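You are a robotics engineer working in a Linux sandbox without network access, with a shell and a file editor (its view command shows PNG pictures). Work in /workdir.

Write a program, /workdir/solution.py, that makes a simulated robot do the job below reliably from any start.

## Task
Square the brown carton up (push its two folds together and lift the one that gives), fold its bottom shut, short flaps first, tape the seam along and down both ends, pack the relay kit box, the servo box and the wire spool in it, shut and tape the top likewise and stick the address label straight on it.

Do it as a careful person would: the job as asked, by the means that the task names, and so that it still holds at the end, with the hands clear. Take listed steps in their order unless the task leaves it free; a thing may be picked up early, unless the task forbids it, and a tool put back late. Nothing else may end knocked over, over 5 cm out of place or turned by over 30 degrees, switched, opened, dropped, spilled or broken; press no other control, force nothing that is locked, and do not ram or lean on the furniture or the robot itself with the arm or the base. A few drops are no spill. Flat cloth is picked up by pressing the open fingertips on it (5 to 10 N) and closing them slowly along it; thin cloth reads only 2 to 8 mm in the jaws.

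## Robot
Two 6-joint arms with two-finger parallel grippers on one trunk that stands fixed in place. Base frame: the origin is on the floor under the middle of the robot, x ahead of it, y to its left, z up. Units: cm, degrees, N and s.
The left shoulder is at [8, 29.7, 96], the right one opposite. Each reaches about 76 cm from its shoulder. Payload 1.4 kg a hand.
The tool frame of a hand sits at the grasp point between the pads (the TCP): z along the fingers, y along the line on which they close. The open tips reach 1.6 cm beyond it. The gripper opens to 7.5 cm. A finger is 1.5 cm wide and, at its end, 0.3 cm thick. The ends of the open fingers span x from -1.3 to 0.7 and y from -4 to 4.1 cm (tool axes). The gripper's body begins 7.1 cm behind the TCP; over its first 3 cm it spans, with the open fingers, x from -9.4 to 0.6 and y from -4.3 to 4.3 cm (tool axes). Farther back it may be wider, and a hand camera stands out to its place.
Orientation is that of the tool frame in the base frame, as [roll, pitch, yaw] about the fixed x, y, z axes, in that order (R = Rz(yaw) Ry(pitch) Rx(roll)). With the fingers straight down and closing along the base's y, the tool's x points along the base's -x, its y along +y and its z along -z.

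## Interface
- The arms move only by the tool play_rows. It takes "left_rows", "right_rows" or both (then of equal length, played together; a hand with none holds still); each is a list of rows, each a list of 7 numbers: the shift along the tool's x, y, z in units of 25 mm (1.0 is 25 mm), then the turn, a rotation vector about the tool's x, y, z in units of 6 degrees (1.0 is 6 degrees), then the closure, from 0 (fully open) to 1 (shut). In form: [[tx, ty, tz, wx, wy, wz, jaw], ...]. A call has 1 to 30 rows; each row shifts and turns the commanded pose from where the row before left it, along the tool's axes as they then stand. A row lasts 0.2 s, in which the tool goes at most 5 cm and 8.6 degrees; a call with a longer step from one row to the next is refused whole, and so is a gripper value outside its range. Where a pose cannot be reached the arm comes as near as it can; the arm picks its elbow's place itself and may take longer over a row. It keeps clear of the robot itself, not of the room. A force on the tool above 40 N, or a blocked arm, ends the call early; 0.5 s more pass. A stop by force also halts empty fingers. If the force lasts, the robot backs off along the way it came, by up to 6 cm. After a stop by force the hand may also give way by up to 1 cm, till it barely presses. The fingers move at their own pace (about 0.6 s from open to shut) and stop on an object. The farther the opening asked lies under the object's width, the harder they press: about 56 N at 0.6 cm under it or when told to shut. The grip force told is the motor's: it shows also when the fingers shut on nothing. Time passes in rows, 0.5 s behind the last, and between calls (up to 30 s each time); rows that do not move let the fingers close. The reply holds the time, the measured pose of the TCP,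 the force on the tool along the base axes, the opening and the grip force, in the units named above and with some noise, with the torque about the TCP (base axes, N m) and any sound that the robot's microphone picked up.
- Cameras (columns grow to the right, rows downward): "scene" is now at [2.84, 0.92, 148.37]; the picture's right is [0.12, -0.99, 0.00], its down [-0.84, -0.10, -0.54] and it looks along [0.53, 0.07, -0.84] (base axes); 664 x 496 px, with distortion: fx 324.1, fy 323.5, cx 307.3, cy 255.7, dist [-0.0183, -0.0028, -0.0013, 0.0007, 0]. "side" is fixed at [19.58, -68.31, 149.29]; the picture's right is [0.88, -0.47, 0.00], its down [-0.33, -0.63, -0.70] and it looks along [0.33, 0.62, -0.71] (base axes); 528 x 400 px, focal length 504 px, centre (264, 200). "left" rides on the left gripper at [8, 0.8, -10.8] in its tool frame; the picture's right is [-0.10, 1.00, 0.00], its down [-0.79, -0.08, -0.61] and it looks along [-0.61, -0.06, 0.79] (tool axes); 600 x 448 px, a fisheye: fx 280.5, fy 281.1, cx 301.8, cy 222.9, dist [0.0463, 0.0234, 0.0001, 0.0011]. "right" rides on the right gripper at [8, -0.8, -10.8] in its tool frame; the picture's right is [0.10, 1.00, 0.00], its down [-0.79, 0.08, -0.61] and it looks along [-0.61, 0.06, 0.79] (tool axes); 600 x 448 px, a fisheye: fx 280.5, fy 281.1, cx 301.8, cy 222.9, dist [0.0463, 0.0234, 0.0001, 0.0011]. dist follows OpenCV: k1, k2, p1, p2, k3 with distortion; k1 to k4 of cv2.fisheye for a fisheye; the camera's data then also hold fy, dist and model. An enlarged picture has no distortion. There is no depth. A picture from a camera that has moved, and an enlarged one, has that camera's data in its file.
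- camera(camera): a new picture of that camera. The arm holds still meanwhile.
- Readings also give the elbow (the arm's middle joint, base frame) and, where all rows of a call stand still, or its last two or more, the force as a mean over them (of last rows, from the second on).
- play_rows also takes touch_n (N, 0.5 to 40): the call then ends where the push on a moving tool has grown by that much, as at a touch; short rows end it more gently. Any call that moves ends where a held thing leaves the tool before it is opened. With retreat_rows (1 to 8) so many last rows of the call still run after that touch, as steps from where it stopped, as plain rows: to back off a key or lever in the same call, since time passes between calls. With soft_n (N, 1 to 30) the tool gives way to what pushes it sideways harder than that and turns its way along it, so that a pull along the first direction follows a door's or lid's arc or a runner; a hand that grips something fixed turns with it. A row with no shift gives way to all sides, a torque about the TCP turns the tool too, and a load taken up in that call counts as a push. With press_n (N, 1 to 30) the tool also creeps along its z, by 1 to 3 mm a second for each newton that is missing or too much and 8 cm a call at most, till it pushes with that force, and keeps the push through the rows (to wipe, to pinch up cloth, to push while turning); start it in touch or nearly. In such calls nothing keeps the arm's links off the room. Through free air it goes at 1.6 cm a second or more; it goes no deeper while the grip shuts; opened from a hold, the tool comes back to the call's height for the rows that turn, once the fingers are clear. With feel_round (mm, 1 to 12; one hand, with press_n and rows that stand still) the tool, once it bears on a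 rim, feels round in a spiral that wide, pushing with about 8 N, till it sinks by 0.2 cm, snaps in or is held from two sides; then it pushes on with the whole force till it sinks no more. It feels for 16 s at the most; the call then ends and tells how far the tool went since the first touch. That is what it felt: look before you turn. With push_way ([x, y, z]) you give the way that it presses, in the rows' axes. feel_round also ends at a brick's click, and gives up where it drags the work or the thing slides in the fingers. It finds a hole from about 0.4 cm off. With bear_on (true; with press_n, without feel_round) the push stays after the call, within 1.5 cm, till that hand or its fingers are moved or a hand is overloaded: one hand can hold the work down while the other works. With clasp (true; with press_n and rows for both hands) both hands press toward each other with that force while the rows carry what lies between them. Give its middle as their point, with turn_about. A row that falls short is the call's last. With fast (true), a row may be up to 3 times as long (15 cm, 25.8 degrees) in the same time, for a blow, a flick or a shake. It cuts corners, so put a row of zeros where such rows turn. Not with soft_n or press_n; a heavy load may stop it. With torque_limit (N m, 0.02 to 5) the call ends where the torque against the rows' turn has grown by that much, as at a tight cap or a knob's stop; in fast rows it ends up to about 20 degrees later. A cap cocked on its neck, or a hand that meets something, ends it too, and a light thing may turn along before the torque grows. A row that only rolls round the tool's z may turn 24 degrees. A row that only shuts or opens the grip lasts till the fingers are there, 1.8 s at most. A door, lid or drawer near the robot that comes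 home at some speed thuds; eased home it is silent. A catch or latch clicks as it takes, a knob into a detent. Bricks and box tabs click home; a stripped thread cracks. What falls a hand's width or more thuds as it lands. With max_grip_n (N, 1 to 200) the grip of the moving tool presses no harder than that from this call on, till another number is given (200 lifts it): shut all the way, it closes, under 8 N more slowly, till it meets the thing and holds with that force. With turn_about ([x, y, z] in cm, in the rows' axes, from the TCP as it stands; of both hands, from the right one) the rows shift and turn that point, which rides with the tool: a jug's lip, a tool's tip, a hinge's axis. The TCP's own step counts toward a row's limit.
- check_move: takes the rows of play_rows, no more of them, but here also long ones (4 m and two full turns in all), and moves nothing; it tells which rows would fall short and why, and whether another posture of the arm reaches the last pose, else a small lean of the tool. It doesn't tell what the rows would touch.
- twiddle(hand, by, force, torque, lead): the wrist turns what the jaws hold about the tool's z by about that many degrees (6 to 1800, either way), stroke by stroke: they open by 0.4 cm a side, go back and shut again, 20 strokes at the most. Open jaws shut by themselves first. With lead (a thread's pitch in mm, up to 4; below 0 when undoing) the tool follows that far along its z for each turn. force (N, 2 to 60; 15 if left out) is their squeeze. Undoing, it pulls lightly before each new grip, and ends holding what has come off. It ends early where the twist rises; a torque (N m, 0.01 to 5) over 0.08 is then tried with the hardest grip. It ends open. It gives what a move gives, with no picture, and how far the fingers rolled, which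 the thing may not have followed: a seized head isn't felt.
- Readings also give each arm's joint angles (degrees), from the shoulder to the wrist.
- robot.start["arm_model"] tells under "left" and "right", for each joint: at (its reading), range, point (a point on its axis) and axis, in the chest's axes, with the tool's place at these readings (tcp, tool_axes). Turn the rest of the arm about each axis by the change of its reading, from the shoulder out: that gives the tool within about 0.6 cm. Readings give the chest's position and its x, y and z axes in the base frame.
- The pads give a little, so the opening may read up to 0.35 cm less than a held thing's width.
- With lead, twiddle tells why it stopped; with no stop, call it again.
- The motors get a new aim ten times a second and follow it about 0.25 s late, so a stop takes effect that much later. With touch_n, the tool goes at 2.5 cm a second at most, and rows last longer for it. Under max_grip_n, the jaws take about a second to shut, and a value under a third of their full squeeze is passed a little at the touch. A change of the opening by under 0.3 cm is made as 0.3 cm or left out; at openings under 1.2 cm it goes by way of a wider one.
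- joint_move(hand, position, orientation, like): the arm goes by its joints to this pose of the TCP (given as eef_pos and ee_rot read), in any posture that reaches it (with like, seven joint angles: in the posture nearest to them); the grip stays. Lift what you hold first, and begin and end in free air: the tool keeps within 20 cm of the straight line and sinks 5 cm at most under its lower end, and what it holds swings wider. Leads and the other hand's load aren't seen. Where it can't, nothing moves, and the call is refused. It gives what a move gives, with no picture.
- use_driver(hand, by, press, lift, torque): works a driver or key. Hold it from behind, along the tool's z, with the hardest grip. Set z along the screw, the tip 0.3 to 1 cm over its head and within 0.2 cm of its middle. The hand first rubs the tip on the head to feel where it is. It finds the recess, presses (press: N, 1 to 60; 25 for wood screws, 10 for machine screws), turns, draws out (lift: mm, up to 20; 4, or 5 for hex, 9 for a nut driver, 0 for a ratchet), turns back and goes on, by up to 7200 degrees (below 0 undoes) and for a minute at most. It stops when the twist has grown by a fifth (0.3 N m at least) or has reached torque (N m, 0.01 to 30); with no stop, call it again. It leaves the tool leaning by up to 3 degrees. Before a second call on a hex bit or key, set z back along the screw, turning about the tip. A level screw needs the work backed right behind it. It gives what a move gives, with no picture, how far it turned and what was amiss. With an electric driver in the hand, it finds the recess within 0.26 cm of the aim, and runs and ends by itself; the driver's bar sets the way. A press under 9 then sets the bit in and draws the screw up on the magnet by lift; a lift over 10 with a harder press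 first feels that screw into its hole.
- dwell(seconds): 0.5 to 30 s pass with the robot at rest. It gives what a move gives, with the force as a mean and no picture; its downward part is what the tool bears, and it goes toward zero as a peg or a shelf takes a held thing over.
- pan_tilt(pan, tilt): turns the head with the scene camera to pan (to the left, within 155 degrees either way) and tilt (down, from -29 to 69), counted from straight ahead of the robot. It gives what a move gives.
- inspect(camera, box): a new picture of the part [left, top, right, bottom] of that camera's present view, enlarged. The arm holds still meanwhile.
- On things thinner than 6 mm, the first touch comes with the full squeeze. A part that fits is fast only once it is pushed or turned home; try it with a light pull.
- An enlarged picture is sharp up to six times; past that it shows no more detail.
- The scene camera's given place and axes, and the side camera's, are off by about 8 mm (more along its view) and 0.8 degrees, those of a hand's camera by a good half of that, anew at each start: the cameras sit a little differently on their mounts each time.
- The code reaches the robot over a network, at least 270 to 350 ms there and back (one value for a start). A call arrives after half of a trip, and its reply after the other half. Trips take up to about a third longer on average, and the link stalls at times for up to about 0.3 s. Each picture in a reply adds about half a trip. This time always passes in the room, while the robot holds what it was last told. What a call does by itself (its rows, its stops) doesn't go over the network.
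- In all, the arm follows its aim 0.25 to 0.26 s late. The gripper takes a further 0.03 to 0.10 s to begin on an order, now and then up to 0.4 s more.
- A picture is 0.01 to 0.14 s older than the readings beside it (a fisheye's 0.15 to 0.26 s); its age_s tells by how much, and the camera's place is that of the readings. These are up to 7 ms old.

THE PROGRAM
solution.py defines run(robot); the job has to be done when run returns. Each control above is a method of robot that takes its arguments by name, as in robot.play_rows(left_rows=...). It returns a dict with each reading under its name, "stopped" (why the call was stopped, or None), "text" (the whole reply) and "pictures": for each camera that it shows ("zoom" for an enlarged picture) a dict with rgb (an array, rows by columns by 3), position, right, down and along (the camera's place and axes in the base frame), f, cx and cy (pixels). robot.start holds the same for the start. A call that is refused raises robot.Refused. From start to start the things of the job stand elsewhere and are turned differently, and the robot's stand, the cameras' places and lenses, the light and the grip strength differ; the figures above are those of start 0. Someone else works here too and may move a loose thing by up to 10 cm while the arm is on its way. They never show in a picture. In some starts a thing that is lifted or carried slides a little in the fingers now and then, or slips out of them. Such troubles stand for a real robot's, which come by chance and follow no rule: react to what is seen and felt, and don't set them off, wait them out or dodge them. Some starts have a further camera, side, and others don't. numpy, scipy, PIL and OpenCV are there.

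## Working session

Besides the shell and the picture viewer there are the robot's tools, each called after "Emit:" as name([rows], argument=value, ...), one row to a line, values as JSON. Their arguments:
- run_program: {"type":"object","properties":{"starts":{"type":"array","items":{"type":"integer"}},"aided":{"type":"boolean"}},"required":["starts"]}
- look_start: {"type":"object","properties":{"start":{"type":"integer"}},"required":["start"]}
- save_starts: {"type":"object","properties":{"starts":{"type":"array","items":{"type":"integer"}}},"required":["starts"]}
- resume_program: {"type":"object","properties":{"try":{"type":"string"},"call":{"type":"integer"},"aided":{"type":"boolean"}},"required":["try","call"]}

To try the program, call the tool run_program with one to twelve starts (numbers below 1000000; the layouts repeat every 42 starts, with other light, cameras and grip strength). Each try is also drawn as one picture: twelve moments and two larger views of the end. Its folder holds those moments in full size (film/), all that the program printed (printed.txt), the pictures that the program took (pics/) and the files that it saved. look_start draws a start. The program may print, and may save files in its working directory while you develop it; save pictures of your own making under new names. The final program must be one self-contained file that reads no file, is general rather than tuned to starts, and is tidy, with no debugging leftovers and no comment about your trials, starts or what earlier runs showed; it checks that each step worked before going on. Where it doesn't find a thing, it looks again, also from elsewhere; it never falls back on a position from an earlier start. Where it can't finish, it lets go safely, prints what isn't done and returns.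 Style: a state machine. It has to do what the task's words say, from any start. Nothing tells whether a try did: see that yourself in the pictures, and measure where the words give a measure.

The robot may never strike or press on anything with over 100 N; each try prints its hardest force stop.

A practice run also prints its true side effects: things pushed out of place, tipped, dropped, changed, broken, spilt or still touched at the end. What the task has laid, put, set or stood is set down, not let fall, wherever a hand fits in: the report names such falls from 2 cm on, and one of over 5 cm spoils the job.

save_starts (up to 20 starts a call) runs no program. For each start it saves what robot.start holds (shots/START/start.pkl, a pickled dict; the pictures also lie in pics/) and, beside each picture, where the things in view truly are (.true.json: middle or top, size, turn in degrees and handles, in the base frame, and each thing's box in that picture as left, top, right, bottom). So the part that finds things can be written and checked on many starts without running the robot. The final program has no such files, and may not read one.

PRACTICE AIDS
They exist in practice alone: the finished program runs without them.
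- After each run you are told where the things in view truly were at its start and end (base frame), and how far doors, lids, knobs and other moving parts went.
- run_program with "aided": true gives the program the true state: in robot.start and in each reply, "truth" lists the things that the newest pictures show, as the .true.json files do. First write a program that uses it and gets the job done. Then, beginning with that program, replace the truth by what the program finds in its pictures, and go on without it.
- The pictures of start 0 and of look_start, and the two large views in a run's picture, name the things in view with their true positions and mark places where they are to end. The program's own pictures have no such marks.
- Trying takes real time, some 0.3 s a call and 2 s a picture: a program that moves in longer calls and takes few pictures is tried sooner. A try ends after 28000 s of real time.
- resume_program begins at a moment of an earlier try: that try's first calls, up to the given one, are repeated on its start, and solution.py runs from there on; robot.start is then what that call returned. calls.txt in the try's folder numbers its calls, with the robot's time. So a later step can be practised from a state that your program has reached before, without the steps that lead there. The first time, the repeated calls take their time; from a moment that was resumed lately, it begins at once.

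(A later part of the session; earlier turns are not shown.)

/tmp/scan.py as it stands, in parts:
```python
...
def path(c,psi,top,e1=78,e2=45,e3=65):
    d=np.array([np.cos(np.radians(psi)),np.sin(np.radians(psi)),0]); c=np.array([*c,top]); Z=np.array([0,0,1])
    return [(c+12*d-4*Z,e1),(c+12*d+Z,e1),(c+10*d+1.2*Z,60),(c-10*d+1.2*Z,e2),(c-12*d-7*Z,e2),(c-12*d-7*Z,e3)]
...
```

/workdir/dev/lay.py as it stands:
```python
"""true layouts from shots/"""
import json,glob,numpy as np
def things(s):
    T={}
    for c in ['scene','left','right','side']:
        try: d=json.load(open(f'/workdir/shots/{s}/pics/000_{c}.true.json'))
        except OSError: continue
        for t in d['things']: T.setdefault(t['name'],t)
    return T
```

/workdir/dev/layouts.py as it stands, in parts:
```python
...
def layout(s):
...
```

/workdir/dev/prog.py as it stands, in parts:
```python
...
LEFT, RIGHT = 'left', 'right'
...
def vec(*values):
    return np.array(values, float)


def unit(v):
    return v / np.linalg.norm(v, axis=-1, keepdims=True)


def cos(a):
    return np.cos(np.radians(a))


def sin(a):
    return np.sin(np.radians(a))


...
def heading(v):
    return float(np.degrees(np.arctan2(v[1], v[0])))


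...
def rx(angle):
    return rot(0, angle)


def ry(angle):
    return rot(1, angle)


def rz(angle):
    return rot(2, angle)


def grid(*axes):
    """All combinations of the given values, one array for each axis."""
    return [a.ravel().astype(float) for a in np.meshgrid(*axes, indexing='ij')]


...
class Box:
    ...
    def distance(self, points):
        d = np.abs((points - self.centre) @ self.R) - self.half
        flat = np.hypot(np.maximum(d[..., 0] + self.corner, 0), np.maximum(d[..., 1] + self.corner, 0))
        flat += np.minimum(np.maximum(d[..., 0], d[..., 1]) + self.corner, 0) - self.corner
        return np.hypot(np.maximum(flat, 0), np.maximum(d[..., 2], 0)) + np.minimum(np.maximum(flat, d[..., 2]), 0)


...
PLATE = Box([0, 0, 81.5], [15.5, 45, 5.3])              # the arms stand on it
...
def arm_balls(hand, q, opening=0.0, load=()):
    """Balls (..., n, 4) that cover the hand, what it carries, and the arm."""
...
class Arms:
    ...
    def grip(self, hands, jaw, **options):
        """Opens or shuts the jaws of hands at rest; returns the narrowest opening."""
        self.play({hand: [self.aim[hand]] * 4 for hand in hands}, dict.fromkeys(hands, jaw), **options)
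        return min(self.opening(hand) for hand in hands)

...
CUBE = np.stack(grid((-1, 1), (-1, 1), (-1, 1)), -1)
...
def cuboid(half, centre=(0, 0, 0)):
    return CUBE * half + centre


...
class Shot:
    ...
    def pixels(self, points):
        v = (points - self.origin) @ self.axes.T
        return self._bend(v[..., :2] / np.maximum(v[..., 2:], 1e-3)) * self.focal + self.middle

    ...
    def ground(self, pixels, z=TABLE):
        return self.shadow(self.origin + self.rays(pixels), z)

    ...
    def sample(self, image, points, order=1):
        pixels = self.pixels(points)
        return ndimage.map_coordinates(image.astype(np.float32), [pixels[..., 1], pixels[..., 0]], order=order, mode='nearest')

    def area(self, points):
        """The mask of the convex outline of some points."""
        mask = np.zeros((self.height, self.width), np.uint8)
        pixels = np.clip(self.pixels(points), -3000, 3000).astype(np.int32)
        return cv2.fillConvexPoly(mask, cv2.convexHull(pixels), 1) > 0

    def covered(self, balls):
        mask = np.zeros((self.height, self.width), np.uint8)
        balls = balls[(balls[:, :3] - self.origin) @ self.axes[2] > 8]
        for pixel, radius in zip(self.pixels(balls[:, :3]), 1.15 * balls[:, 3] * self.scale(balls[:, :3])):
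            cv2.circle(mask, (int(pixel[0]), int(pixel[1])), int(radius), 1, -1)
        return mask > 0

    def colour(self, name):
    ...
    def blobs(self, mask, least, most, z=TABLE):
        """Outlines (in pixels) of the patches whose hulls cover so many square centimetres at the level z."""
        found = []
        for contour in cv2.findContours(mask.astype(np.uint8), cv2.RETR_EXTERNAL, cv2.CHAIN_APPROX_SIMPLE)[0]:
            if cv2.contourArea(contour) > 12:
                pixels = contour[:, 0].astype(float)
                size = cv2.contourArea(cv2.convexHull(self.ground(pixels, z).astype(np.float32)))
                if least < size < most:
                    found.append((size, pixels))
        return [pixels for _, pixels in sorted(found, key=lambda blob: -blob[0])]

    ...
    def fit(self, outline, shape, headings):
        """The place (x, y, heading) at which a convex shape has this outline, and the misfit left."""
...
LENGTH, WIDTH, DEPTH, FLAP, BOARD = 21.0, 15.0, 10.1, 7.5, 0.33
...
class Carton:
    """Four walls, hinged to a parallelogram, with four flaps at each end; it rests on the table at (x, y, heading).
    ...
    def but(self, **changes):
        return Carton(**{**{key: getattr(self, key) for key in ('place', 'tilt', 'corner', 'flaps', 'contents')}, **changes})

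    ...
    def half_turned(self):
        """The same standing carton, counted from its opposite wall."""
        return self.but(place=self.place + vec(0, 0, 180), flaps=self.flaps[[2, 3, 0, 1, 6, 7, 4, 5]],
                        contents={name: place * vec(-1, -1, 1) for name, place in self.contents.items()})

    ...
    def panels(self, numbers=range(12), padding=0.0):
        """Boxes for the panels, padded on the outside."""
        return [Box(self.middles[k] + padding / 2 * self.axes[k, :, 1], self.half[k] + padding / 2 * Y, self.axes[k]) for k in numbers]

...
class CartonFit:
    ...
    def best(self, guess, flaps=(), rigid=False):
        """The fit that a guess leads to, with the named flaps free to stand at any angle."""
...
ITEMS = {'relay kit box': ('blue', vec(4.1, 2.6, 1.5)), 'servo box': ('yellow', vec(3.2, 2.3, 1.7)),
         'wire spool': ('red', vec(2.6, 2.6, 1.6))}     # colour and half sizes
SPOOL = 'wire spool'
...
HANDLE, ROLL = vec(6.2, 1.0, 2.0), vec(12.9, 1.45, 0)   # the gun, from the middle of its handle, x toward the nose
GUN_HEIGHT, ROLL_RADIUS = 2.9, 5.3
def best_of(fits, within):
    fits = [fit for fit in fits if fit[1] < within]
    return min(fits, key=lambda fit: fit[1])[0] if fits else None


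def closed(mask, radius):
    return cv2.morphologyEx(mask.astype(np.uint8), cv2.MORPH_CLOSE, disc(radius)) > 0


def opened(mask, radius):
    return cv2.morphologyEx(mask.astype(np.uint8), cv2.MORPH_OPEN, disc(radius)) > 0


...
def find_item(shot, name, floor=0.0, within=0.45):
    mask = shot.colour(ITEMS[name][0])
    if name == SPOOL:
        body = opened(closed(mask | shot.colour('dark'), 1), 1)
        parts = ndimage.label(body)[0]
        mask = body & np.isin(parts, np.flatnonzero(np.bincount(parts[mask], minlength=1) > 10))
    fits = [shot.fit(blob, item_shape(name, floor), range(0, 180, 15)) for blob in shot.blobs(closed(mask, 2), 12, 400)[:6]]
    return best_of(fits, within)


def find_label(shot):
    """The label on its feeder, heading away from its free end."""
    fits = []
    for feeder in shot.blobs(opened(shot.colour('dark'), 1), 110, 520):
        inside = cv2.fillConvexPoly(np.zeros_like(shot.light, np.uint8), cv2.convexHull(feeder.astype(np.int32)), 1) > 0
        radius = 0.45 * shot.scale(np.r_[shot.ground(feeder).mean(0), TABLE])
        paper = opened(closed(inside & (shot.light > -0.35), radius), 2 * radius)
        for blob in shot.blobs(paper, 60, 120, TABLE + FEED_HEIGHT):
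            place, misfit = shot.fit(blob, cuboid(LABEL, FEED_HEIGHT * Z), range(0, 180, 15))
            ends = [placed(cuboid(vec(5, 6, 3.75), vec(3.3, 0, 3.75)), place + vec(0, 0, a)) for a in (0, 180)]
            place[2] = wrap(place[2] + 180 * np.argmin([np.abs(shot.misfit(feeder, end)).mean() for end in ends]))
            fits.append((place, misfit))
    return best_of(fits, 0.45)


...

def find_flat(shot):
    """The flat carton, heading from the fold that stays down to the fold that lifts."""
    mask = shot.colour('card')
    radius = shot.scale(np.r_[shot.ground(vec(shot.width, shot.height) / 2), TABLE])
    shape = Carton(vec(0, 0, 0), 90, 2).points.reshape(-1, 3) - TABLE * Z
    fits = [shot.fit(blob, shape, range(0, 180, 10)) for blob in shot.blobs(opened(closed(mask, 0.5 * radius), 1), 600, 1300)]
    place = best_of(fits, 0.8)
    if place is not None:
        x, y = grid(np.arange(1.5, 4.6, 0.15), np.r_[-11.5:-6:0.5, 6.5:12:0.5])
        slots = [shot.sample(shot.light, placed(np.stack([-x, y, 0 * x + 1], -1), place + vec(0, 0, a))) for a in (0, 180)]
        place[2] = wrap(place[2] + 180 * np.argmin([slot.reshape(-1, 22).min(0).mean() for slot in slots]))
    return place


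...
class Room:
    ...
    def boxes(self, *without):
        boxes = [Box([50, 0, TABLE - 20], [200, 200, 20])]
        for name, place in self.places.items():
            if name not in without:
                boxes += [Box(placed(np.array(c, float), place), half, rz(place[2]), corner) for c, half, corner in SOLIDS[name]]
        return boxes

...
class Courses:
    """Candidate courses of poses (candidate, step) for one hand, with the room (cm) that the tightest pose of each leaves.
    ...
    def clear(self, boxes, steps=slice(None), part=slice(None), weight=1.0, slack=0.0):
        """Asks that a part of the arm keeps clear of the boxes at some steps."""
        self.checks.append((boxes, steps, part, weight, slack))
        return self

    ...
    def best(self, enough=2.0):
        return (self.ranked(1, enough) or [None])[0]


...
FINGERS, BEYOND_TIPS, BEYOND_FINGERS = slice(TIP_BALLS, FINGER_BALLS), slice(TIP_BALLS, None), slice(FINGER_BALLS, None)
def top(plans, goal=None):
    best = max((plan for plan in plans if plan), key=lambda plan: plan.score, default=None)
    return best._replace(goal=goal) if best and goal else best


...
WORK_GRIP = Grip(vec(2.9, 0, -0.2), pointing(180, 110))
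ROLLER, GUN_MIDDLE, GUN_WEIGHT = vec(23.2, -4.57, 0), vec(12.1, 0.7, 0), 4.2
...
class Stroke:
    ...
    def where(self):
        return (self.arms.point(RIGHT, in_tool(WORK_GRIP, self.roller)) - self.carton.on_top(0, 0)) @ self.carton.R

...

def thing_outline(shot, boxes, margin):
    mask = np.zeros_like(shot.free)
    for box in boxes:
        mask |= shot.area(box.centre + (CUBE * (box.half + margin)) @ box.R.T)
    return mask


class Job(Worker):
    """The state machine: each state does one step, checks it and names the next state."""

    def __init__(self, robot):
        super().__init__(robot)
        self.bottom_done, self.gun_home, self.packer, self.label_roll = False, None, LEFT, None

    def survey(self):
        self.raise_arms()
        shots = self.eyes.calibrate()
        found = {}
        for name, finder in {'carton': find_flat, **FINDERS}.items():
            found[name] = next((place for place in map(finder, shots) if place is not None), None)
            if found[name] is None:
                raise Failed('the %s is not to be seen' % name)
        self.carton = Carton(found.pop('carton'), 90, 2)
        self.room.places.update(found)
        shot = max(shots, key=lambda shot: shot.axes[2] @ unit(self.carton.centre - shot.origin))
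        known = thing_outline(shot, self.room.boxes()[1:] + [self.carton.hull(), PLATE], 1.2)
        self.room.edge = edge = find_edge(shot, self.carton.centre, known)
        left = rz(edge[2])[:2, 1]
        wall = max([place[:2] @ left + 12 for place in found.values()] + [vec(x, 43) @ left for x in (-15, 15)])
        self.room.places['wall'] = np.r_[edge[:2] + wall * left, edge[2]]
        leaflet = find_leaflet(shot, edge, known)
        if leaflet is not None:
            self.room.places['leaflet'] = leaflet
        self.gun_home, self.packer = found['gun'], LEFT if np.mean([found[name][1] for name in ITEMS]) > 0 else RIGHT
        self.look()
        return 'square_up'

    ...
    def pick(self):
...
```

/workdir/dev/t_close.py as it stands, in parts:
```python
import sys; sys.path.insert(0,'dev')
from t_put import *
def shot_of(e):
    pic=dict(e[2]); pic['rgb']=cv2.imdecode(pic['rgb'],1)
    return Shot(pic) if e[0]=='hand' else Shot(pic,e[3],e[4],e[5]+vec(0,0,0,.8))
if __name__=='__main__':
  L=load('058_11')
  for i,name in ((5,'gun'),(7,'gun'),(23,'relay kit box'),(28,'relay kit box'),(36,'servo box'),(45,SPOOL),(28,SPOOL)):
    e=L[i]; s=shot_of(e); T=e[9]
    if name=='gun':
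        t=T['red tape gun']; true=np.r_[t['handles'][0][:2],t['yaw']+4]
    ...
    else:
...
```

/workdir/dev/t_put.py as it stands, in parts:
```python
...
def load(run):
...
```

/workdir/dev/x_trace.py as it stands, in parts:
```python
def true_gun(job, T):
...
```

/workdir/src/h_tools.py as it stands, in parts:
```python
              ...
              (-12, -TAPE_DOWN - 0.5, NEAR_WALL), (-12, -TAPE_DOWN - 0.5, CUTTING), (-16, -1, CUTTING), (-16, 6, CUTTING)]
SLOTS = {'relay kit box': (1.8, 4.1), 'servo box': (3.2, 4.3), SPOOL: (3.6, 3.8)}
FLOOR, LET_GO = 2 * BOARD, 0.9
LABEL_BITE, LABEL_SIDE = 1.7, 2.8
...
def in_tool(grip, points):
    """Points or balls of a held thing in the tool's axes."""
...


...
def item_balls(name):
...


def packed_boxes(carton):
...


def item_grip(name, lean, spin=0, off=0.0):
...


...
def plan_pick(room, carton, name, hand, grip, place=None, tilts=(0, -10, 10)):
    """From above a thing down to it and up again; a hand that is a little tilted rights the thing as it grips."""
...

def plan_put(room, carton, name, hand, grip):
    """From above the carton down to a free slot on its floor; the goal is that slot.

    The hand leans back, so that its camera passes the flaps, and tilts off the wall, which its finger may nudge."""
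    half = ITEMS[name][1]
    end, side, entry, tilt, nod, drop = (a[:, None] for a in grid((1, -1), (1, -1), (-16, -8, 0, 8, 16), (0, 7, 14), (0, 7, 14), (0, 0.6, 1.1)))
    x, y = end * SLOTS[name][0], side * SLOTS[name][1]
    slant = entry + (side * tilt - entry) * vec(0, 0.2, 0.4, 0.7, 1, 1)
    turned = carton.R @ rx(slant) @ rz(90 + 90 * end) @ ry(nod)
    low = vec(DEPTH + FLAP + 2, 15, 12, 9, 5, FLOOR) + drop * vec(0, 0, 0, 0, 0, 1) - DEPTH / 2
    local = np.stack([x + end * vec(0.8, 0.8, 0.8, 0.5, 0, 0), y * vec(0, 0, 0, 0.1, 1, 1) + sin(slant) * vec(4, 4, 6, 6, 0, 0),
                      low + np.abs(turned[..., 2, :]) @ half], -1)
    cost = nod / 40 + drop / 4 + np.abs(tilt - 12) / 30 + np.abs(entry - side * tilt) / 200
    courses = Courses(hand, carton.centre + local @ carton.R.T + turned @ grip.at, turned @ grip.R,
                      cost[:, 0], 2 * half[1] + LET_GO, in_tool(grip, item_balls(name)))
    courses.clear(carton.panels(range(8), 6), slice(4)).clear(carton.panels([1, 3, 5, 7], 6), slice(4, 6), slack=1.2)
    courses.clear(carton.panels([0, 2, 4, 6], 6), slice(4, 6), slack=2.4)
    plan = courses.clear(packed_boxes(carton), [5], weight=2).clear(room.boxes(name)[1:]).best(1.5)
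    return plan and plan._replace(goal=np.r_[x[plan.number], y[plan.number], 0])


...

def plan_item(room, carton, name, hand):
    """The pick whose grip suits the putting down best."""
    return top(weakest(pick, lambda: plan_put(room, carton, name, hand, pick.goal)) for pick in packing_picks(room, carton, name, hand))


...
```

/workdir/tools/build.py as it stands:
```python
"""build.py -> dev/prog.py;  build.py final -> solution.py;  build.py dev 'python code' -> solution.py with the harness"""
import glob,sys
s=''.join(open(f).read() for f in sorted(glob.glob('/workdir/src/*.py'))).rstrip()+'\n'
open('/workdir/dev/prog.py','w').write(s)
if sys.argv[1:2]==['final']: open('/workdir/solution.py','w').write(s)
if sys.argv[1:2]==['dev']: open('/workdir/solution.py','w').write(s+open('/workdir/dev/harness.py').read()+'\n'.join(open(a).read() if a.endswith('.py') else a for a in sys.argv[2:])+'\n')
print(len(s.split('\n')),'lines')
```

```bash
cd /workdir; cp -r src /tmp/src_bak7; python3 - <<'EOF'
import re
def sub(f,a,b):
    s=open(f).read(); assert s.count(a)==1,(f,a[:60],s.count(a)); open(f,'w').write(s.replace(a,b))
def between(f,a,b,new):
    s=open(f).read(); i=s.index(a); j=s.index(b,i); open(f,'w').write(s[:i]+new+s[j:])
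f='src/h_tools.py'
sub(f,"SLOTS = {'relay kit box': (1.8, 4.1), 'servo box': (3.2, 4.3), SPOOL: (3.6, 3.8)}\nFLOOR, LET_GO = 2 * BOARD, 0.9",
"SLOTS = {'relay kit box': vec(5.5, 3.6), 'servo box': vec(1.2, -3.7), SPOOL: vec(-2.9, 3.5)}\nFLOOR, LET_GO, GRASP_X = 2 * BOARD, 0.9, 3.0")
between(f,'def plan_put(','def plan_item(','''def slots_for(carton, name):
    """The places on the floor that are kept for a thing; the first thing packed settles which way round they lie."""
    first = next(iter(ITEMS))
    if name == first:
        return SLOTS[name] * np.array([(1, 1), (-1, 1)])
    slot = SLOTS[name] * np.sign(carton.contents[first][:2])
    return slot * np.array([(1, 1), (1 if name == SPOOL else -1, 1)])


def plan_put(room, carton, name, hand, grip):
    """From above the carton down to a slot on its floor; the goal is that slot.

    The hand leans back, so that its camera passes the flaps, and tilts off the wall, which its finger may nudge."""
    half = ITEMS[name][1]
    which, tilt, nod, drop, ahead = (a[:, None] for a in grid((0, 1), (14, 21, 28), (0, 7, 14), (0, 0.5), (-0.8, 0, 0.8)))
    x, y = np.moveaxis(slots_for(carton, name)[which.astype(int)], -1, 0)
    turned = carton.R @ rx(np.sign(y) * tilt) @ rz(90 + 90 * np.sign(x)) @ ry(nod)
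    low = vec(DEPTH + FLAP + 2, 15, 12, 9, 5, FLOOR) + drop * vec(0, 0, 0, 0, 0, 1) - DEPTH / 2
    local = np.stack([x + np.sign(x) * ahead * vec(1, 1, 1, 0.6, 0, 0), y - 1.3 * np.sign(y) * vec(1, 1, 1, 1, 0.4, 0),
                      low + np.abs(turned[..., 2, :]) @ half], -1)
    cost = nod / 60 + drop / 4 + np.abs(tilt - 18) / 40 + np.abs(ahead) / 20
    courses = Courses(hand, carton.centre + local @ carton.R.T + turned @ grip.at, turned @ grip.R,
                      cost[:, 0], 2 * half[1] + LET_GO, in_tool(grip, item_balls(name)))
    sides, ends = carton.panels([0, 2, 4, 6], 6), carton.panels([1, 3, 5, 7], 6)
    courses.clear(sides + ends, slice(4)).clear(ends, slice(4, 6), slack=0.5)
    courses.clear(sides, slice(4, 6), BEYOND_FINGERS).clear(sides, slice(4, 6), slack=1.2)
    plan = courses.clear(packed_boxes(carton), [5], weight=2).clear(room.boxes(name)[1:]).best(1.5)
    return plan and plan._replace(goal=np.r_[x[plan.number], y[plan.number], 0])


def packing_picks(room, carton, name, hand):
    """The picks whose grips may do for packing; their goals are those grips."""
    grips = [item_grip(name, lean, 0, GRASP_X - abs(SLOTS[name][0])) for lean in (20, 15, 10, 5, 0)]
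    picks = [top([plan_pick(room, carton, name, hand, grip)], grip) for grip in grips]
    return [pick for pick in picks if pick and pick.score > 0.6]


''')
EOF
python3 tools/build.py; cat > dev/t_slot2.py <<'EOF'
import sys; sys.path.insert(0,'dev')
from layouts import *
r,flat=layout(11)
for n in ITEMS: r.places.pop(n)
for place in ([38,-1,-130],[36,2,-130],[41,-1,-130],[38,-4,-125],[38,2,-140],[35,-1,-120],[41,5,-130],[38,-1,-115],[38,-1,-145]):
    c=Carton(vec(*place)); out=[]
    for name in ITEMS:
        if slots_for(c,name)[0][1]<0: c=c.half_turned().but(place=vec(*place))
        ps=[(l,plan_put(r,c,name,LEFT,item_grip(name,l,0,GRASP_X-abs(SLOTS[name][0])))) for l in (20,15,10,5,0)]
        out.append(' '.join('%.1f'%p.score if p else ' - ' for l,p in ps))
        p=top(p for l,p in ps)
        g=grid((0, 1), (14, 21, 28), (0, 7, 14), (0, 0.5), (-0.8, 0, 0.8))
        if p: out[-1]+=' %s %s'%(p.goal[:2],[a[p.number] for a in g[1:]])
        c=c.but(contents={**c.contents,name:p.goal if p else np.r_[slots_for(c,name)[0],0]})
    print(place,*out,sep='\n    ')
EOF
python3 dev/t_slot2.py
```

```text
2130 lines
[38, -1, -130]
    0.6 0.4 0.7 0.5 0.2 [5.5 3.6] [21.0, 7.0, 0.5, -0.8]
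    0.5 0.5 1.2 1.1 0.7 [1.2 3.7] [21.0, 7.0, 0.5, 0.0]
     -   -  -0.0 0.1 0.4 [-2.9  3.5] [21.0, 14.0, 0.5, 0.0]
[36, 2, -130]
    0.5 0.4 0.7 0.5 0.2 [5.5 3.6] [21.0, 7.0, 0.5, -0.8]
    0.5 0.4 1.2 1.0 0.7 [1.2 3.7] [21.0, 7.0, 0.5, 0.0]
     -  -0.3 -0.0 0.1 0.4 [-2.9  3.5] [21.0, 14.0, 0.5, 0.0]
[41, -1, -130]
    0.5 0.4 0.7 0.4 0.2 [5.5 3.6] [21.0, 7.0, 0.5, -0.8]
    0.5 0.4 1.2 1.0 0.7 [1.2 3.7] [21.0, 7.0, 0.5, 0.0]
     -  -0.3 -0.0 0.1 0.4 [-2.9  3.5] [21.0, 14.0, 0.5, 0.0]
[38, -4, -125]
    0.7 0.4 0.8 0.5 0.2 [5.5 3.6] [21.0, 7.0, 0.0, -0.8]
    0.8 0.7 1.2 1.1 0.7 [1.2 3.7] [21.0, 7.0, 0.5, 0.0]
     -   -  -0.2 -0.3 -0.2 [-2.9  3.5] [21.0, 7.0, 0.5, 0.8]
[38, 2, -140]
    0.6 0.4 0.8 0.5 0.2 [-5.5  3.6] [21.0, 7.0, 0.5, -0.8]
    0.7 0.7 1.2 1.1 0.7 [-1.2  3.7] [21.0, 7.0, 0.5, 0.0]
     -   -  -0.0 0.1 0.4 [2.9 3.5] [21.0, 14.0, 0.5, 0.0]
[35, -1, -120]
    0.7 0.5 0.9 0.6 0.2 [5.5 3.6] [21.0, 7.0, 0.0, -0.8]
    1.0 0.7 1.2 1.1 0.7 [1.2 3.7] [21.0, 7.0, 0.5, 0.0]
     -   -  -0.0 -0.3 0.4 [-2.9  3.5] [21.0, 14.0, 0.5, 0.0]
[41, 5, -130]
    0.6 0.4 0.7 0.5 0.2 [-5.5  3.6] [21.0, 7.0, 0.5, -0.8]
    0.5 0.5 1.2 1.1 0.7 [-1.2  3.7] [21.0, 7.0, 0.5, 0.0]
     -   -  -0.0 0.1 0.4 [2.9 3.5] [21.0, 14.0, 0.5, 0.0]
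[38, -1, -115]
    0.8 0.5 0.9 0.6 0.2 [5.5 3.6] [21.0, 7.0, 0.0, -0.8]
    1.0 0.7 1.2 1.1 0.7 [1.2 3.7] [21.0, 7.0, 0.5, 0.0]
     -   -  -0.3 -0.3 -0.2 [-2.9  3.5] [21.0, 14.0, 0.5, 0.8]
[38, -1, -145]
    0.6 0.4 0.8 0.5 0.2 [-5.5  3.6] [21.0, 7.0, 0.5, -0.8]
    0.8 0.7 1.2 1.1 0.7 [-1.2  3.7] [21.0, 7.0, 0.5, 0.0]
     -   -  -0.0 0.1 0.4 [2.9 3.5] [21.0, 14.0, 0.5, 0.0]
```

```bash
cd /workdir; cat > /tmp/t.py <<'EOF'
import sys; sys.path.insert(0,'dev')
from layouts import *
import prog
r,flat=layout(11)
for n in ITEMS: r.places.pop(n)
last=[]
_b=Courses.best
def best(s,e=2.0):
    last[:]=[s]; return _b(s,e)
Courses.best=best
g=grid((0, 1), (14, 21, 28), (0, 7, 14), (0, 0.5), (-0.8, 0, 0.8))
for e in (1,-1):
  c=Carton(vec(38,-1,-130),contents={'relay kit box':vec(5.5*e,3.6,0),'servo box':vec(1.2,-3.7,0)})
  for name,cc in (('relay kit box',Carton(c.place)),(SPOOL,c)):
   for l in (20,10,0):
    p=plan_put(r,cc,name,LEFT,item_grip(name,l,0,GRASP_X-abs(SLOTS[name][0]))); s=last[0]
    if not p: print(e,l,None); continue
    k=p.number; B=arm_balls(LEFT,s.q[k],s.opening,s.load)
    out=[]
    for boxes,steps,part,w,sl in s.checks:
        D=np.array([b.distance(B[steps,part][...,:3])-B[steps,part][...,3] for b in boxes]); i=np.unravel_index(D.argmin(),D.shape)
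        out.append('%.1f(b%d s%d n%d)'%(w*(D.min()+sl),i[0],i[1],i[2]+(part.start or 0)))
    print(e,name[:3],l,'%.1f'%p.score,[a[k] for a in g],'joint %.1f'%s.room[k],*out)
EOF
python3 /tmp/t.py
```

```text
Traceback (most recent call last):
  File "/tmp/t.py", line 21, in <module>
    D=np.array([b.distance(B[steps,part][...,:3])-B[steps,part][...,3] for b in boxes]); i=np.unravel_index(D.argmin(),D.shape)
                                                                                                            ~~~~~~~~^^
ValueError: attempt to get argmin of an empty sequence
```

```bash
cd /workdir; sed -i 's/        D=np.array/        if not boxes: continue\n        D=np.array/' /tmp/t.py; python3 /tmp/t.py
```

```text
1 rel 20 0.6 [0.0, 28.0, 0.0, 0.0, 0.0] joint 5.1 16.4(b0 s4 n44) 0.9(b6 s2 n44) 0.9(b3 s1 n47) 1.0(b2 s1 n36) 1.7(b1 s1 n19) 9.7(b1 s5 n20)
1 rel 10 0.7 [0.0, 21.0, 7.0, 0.5, -0.8] joint 2.9 16.3(b0 s4 n44) 1.2(b3 s3 n21) 1.2(b2 s1 n42) 1.1(b3 s1 n48) 1.1(b1 s1 n21) 10.4(b1 s5 n20)
1 rel 0 0.2 [0.0, 21.0, 14.0, 0.0, 0.0] joint 2.8 16.4(b0 s4 n44) 1.0(b6 s3 n43) 0.5(b2 s1 n42) 1.1(b1 s1 n45) 1.1(b1 s1 n19) 10.5(b1 s5 n20)
1 20 None
1 wir 10 -0.0 [0.0, 21.0, 7.0, 0.5, 0.0] joint 2.0 14.3(b0 s5 n21) 1.5(b3 s3 n20) 1.3(b3 s1 n42) 1.3(b3 s1 n50) 1.4(b1 s1 n20) 0.3(b1 s0 n13) 10.1(b1 s5 n46)
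1 wir 0 0.4 [0.0, 21.0, 14.0, 0.5, 0.0] joint 2.0 14.3(b0 s5 n21) 1.6(b3 s3 n18) 0.8(b3 s1 n42) 1.5(b1 s1 n44) 1.5(b1 s1 n18) 0.9(b1 s0 n13) 10.3(b1 s5 n46)
-1 rel 20 0.6 [0.0, 28.0, 0.0, 0.0, 0.0] joint 5.1 16.4(b0 s4 n44) 0.9(b6 s2 n44) 0.9(b3 s1 n47) 1.0(b2 s1 n36) 1.7(b1 s1 n19) 9.7(b1 s5 n20)
-1 rel 10 0.7 [0.0, 21.0, 7.0, 0.5, -0.8] joint 2.9 16.3(b0 s4 n44) 1.2(b3 s3 n21) 1.2(b2 s1 n42) 1.1(b3 s1 n48) 1.1(b1 s1 n21) 10.4(b1 s5 n20)
-1 rel 0 0.2 [0.0, 21.0, 14.0, 0.0, 0.0] joint 2.8 16.4(b0 s4 n44) 1.0(b6 s3 n43) 0.5(b2 s1 n42) 1.1(b1 s1 n45) 1.1(b1 s1 n19) 10.5(b1 s5 n20)
-1 20 None
-1 wir 10 -0.0 [1.0, 21.0, 7.0, 0.5, 0.0] joint 2.9 17.6(b0 s5 n14) 1.5(b3 s3 n21) 1.3(b2 s1 n42) 1.5(b1 s1 n48) 1.4(b1 s1 n21) 0.3(b1 s0 n12) 10.7(b1 s5 n20)
-1 wir 0 0.4 [0.0, 21.0, 14.0, 0.5, 0.0] joint 2.7 17.6(b0 s5 n14) 1.6(b3 s3 n19) 0.8(b2 s1 n42) 1.5(b1 s1 n48) 1.5(b1 s1 n19) 0.9(b1 s0 n12) 11.1(b1 s5 n20)
```

```bash
cd /workdir; cat > tools/ed.py <<'EOF'
def sub(f,a,b):
    f='/workdir/src/'+f+'.py'; s=open(f).read(); assert s.count(a)==1,(f,a[:60],s.count(a)); open(f,'w').write(s.replace(a,b))
def between(f,a,b,new):
    """replace from the start of a up to the start of b (None: end of file)"""
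    f='/workdir/src/'+f+'.py'; s=open(f).read(); assert s.count(a)==1,(f,a[:60],s.count(a)); i=s.index(a); j=s.index(b,i+1) if b else len(s); open(f,'w').write(s[:i]+new+s[j:])
EOF
PYTHONPATH=tools python3 - <<'EOF'
from ed import *
sub('h_tools',"courses.clear(packed_boxes(carton), [5], weight=2).clear(room.boxes(name)[1:]).best(1.5)\n    return plan and plan._replace(goal=np.r_[x[plan.number], y[plan.number], 0])",
"courses.clear(packed_boxes(carton), [5], weight=2, slack=0.2).clear(room.boxes(name)[1:]).best(1.5)\n    return plan and plan._replace(goal=np.r_[x[plan.number], 1.15 * y[plan.number], 0])")

# ---- vision
sub('e_things',"""def find_flat(shot):""",'''def find_handle(shot, near):
    """The gun by its handle alone, at about a known heading."""
    fits = [shot.fit(blob, cuboid(HANDLE, GUN_HEIGHT * Z), [near[2]]) for blob in shot.blobs(opened(shot.colour('red'), 2), 20, 200)]
    return best_of(fits, 0.4)


def find_roller(shot, near, axis):
    """How far, on the level, the roller of the held gun is from where it is expected; tape covers its face."""
    face = unit(np.cross(axis, np.cross(shot.origin - near, axis)))
    below = unit((axis @ Z) * axis + (face @ Z) * face - Z)
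    along, angle = (a[:, None] for a in grid(np.arange(-3.15, 3.2, 0.3), range(-40, 61, 20)))
    points = np.vstack([along * axis + 1.2 * (cos(angle) * face + sin(angle) * below), along[::6] * axis + 1.6 * below])
    weights = np.r_[np.where(np.abs(along[:, 0]) < 2.4, 1, -2), np.full(len(along[::6]), -1)]
    shifts = np.stack(grid(np.arange(-3, 3.1, 0.15), np.arange(-3, 3.1, 0.15), [0]), -1)
    scores = shot.sample(shot.colour('tape'), near + shifts[:, None] + points) @ weights / (weights > 0).sum()
    scores -= 0.01 * np.linalg.norm(shifts, axis=1)
    return shifts[scores.argmax()] if scores.max() > 0.7 else None


def find_flat(shot):''')
sub('e_things',"""        mask = body & np.isin(parts, np.flatnonzero(np.bincount(parts[mask], minlength=1) > 10))
""","""        mask = body & np.isin(parts, np.flatnonzero(np.bincount(parts[mask], minlength=1) > 10))
        for roll in shot.blobs(opened(shot.colour('tape'), 1), 60, 240):
            mask &= ~shot.inside(roll)
""")
sub('e_things',"""        inside = cv2.fillConvexPoly(np.zeros_like(shot.light, np.uint8), cv2.convexHull(feeder.astype(np.int32)), 1) > 0
""","")
sub('e_things',"closed(inside & (shot.light","closed(shot.inside(feeder) & (shot.light")
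between('d_shot','    def area(self, points):','    def covered(','''    def inside(self, pixels):
        """The mask of the convex outline of some pixels."""
        hull = cv2.convexHull(np.clip(pixels, -3000, 3000).astype(np.int32))
        return cv2.fillConvexPoly(np.zeros((self.height, self.width), np.uint8), hull, 1) > 0

    def outline(self, boxes, margin=0.0):
        return np.any([self.inside(self.pixels(box.centre + (CUBE * (box.half + margin)) @ box.R.T)) for box in boxes], 0)

''')
sub('d_shot',"""                size = cv2.contourArea(cv2.convexHull(self.ground(pixels, z).astype(np.float32)))
                if least < size < most:""","""                ground = self.ground(pixels, z)
                size = cv2.contourArea(cv2.convexHull(ground.astype(np.float32)))
                if least < size < most and np.linalg.norm(ground.mean(0)) < 100:""")
between('k_job','def thing_outline(','class Job(','')
sub('k_job',"thing_outline(shot, self.room.boxes()[1:] + [self.carton.hull(), PLATE], 1.2)","shot.outline(self.room.boxes()[1:] + [self.carton.hull(), PLATE], 1.2)")
EOF
python3 tools/build.py; cat > /tmp/t.py <<'EOF'
import sys; sys.path.insert(0,'dev')
from t_close import *
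exec(open('dev/x_trace.py').read().split('_go =')[0])
for run,idx in (('059_11',(2,4,5)),('060_11',(2,4,5)),('058_11',range(8,14))):
  L=load(run)
  for i in idx:
    e=L[i]
    if e[0]!='zoom' or e[1]!='tape': continue
    s=shot_of(e); p,R=e[7][RIGHT]; c=Carton(*e[8])
    class J:
        class arms:
            pose=staticmethod(lambda h:(p,R))
    near=p+R@in_tool(WORK_GRIP,ROLLER); g=true_gun(J,e[9])
    f=find_roller(s,near,(R@WORK_GRIP.R.T)[:,2])
    print(run,i,None if f is None else f@c.R,g and (g[0]+g[1]@ROLLER-near)@c.R)
EOF
python3 /tmp/t.py
```

```text
2146 lines
059_11 2 [ 0.3 -0.4  0. ] [ 0.1 -0.6  0.2]
059_11 4 [-0.1 -0.5  0. ] [ 0.  -0.6  0.2]
059_11 5 [-0.1 -0.5  0. ] [-0.  -0.6  0.2]
060_11 2 [ 0.3 -0.4  0. ] [ 0.1 -0.6  0.2]
060_11 4 [ 0.1 -0.6  0. ] [ 0.  -0.6  0.2]
060_11 5 [-0.1 -0.5  0. ] [-0.  -0.6  0.2]
058_11 10 [ 0.3 -0.4  0. ] [-0.  -0.6  0.2]
058_11 12 [-0.1 -0.5  0. ] [ 0.2 -0.3  0.1]
058_11 13 [-0.1 -0.5  0. ] [ 0.  -0.6  0.2]
```

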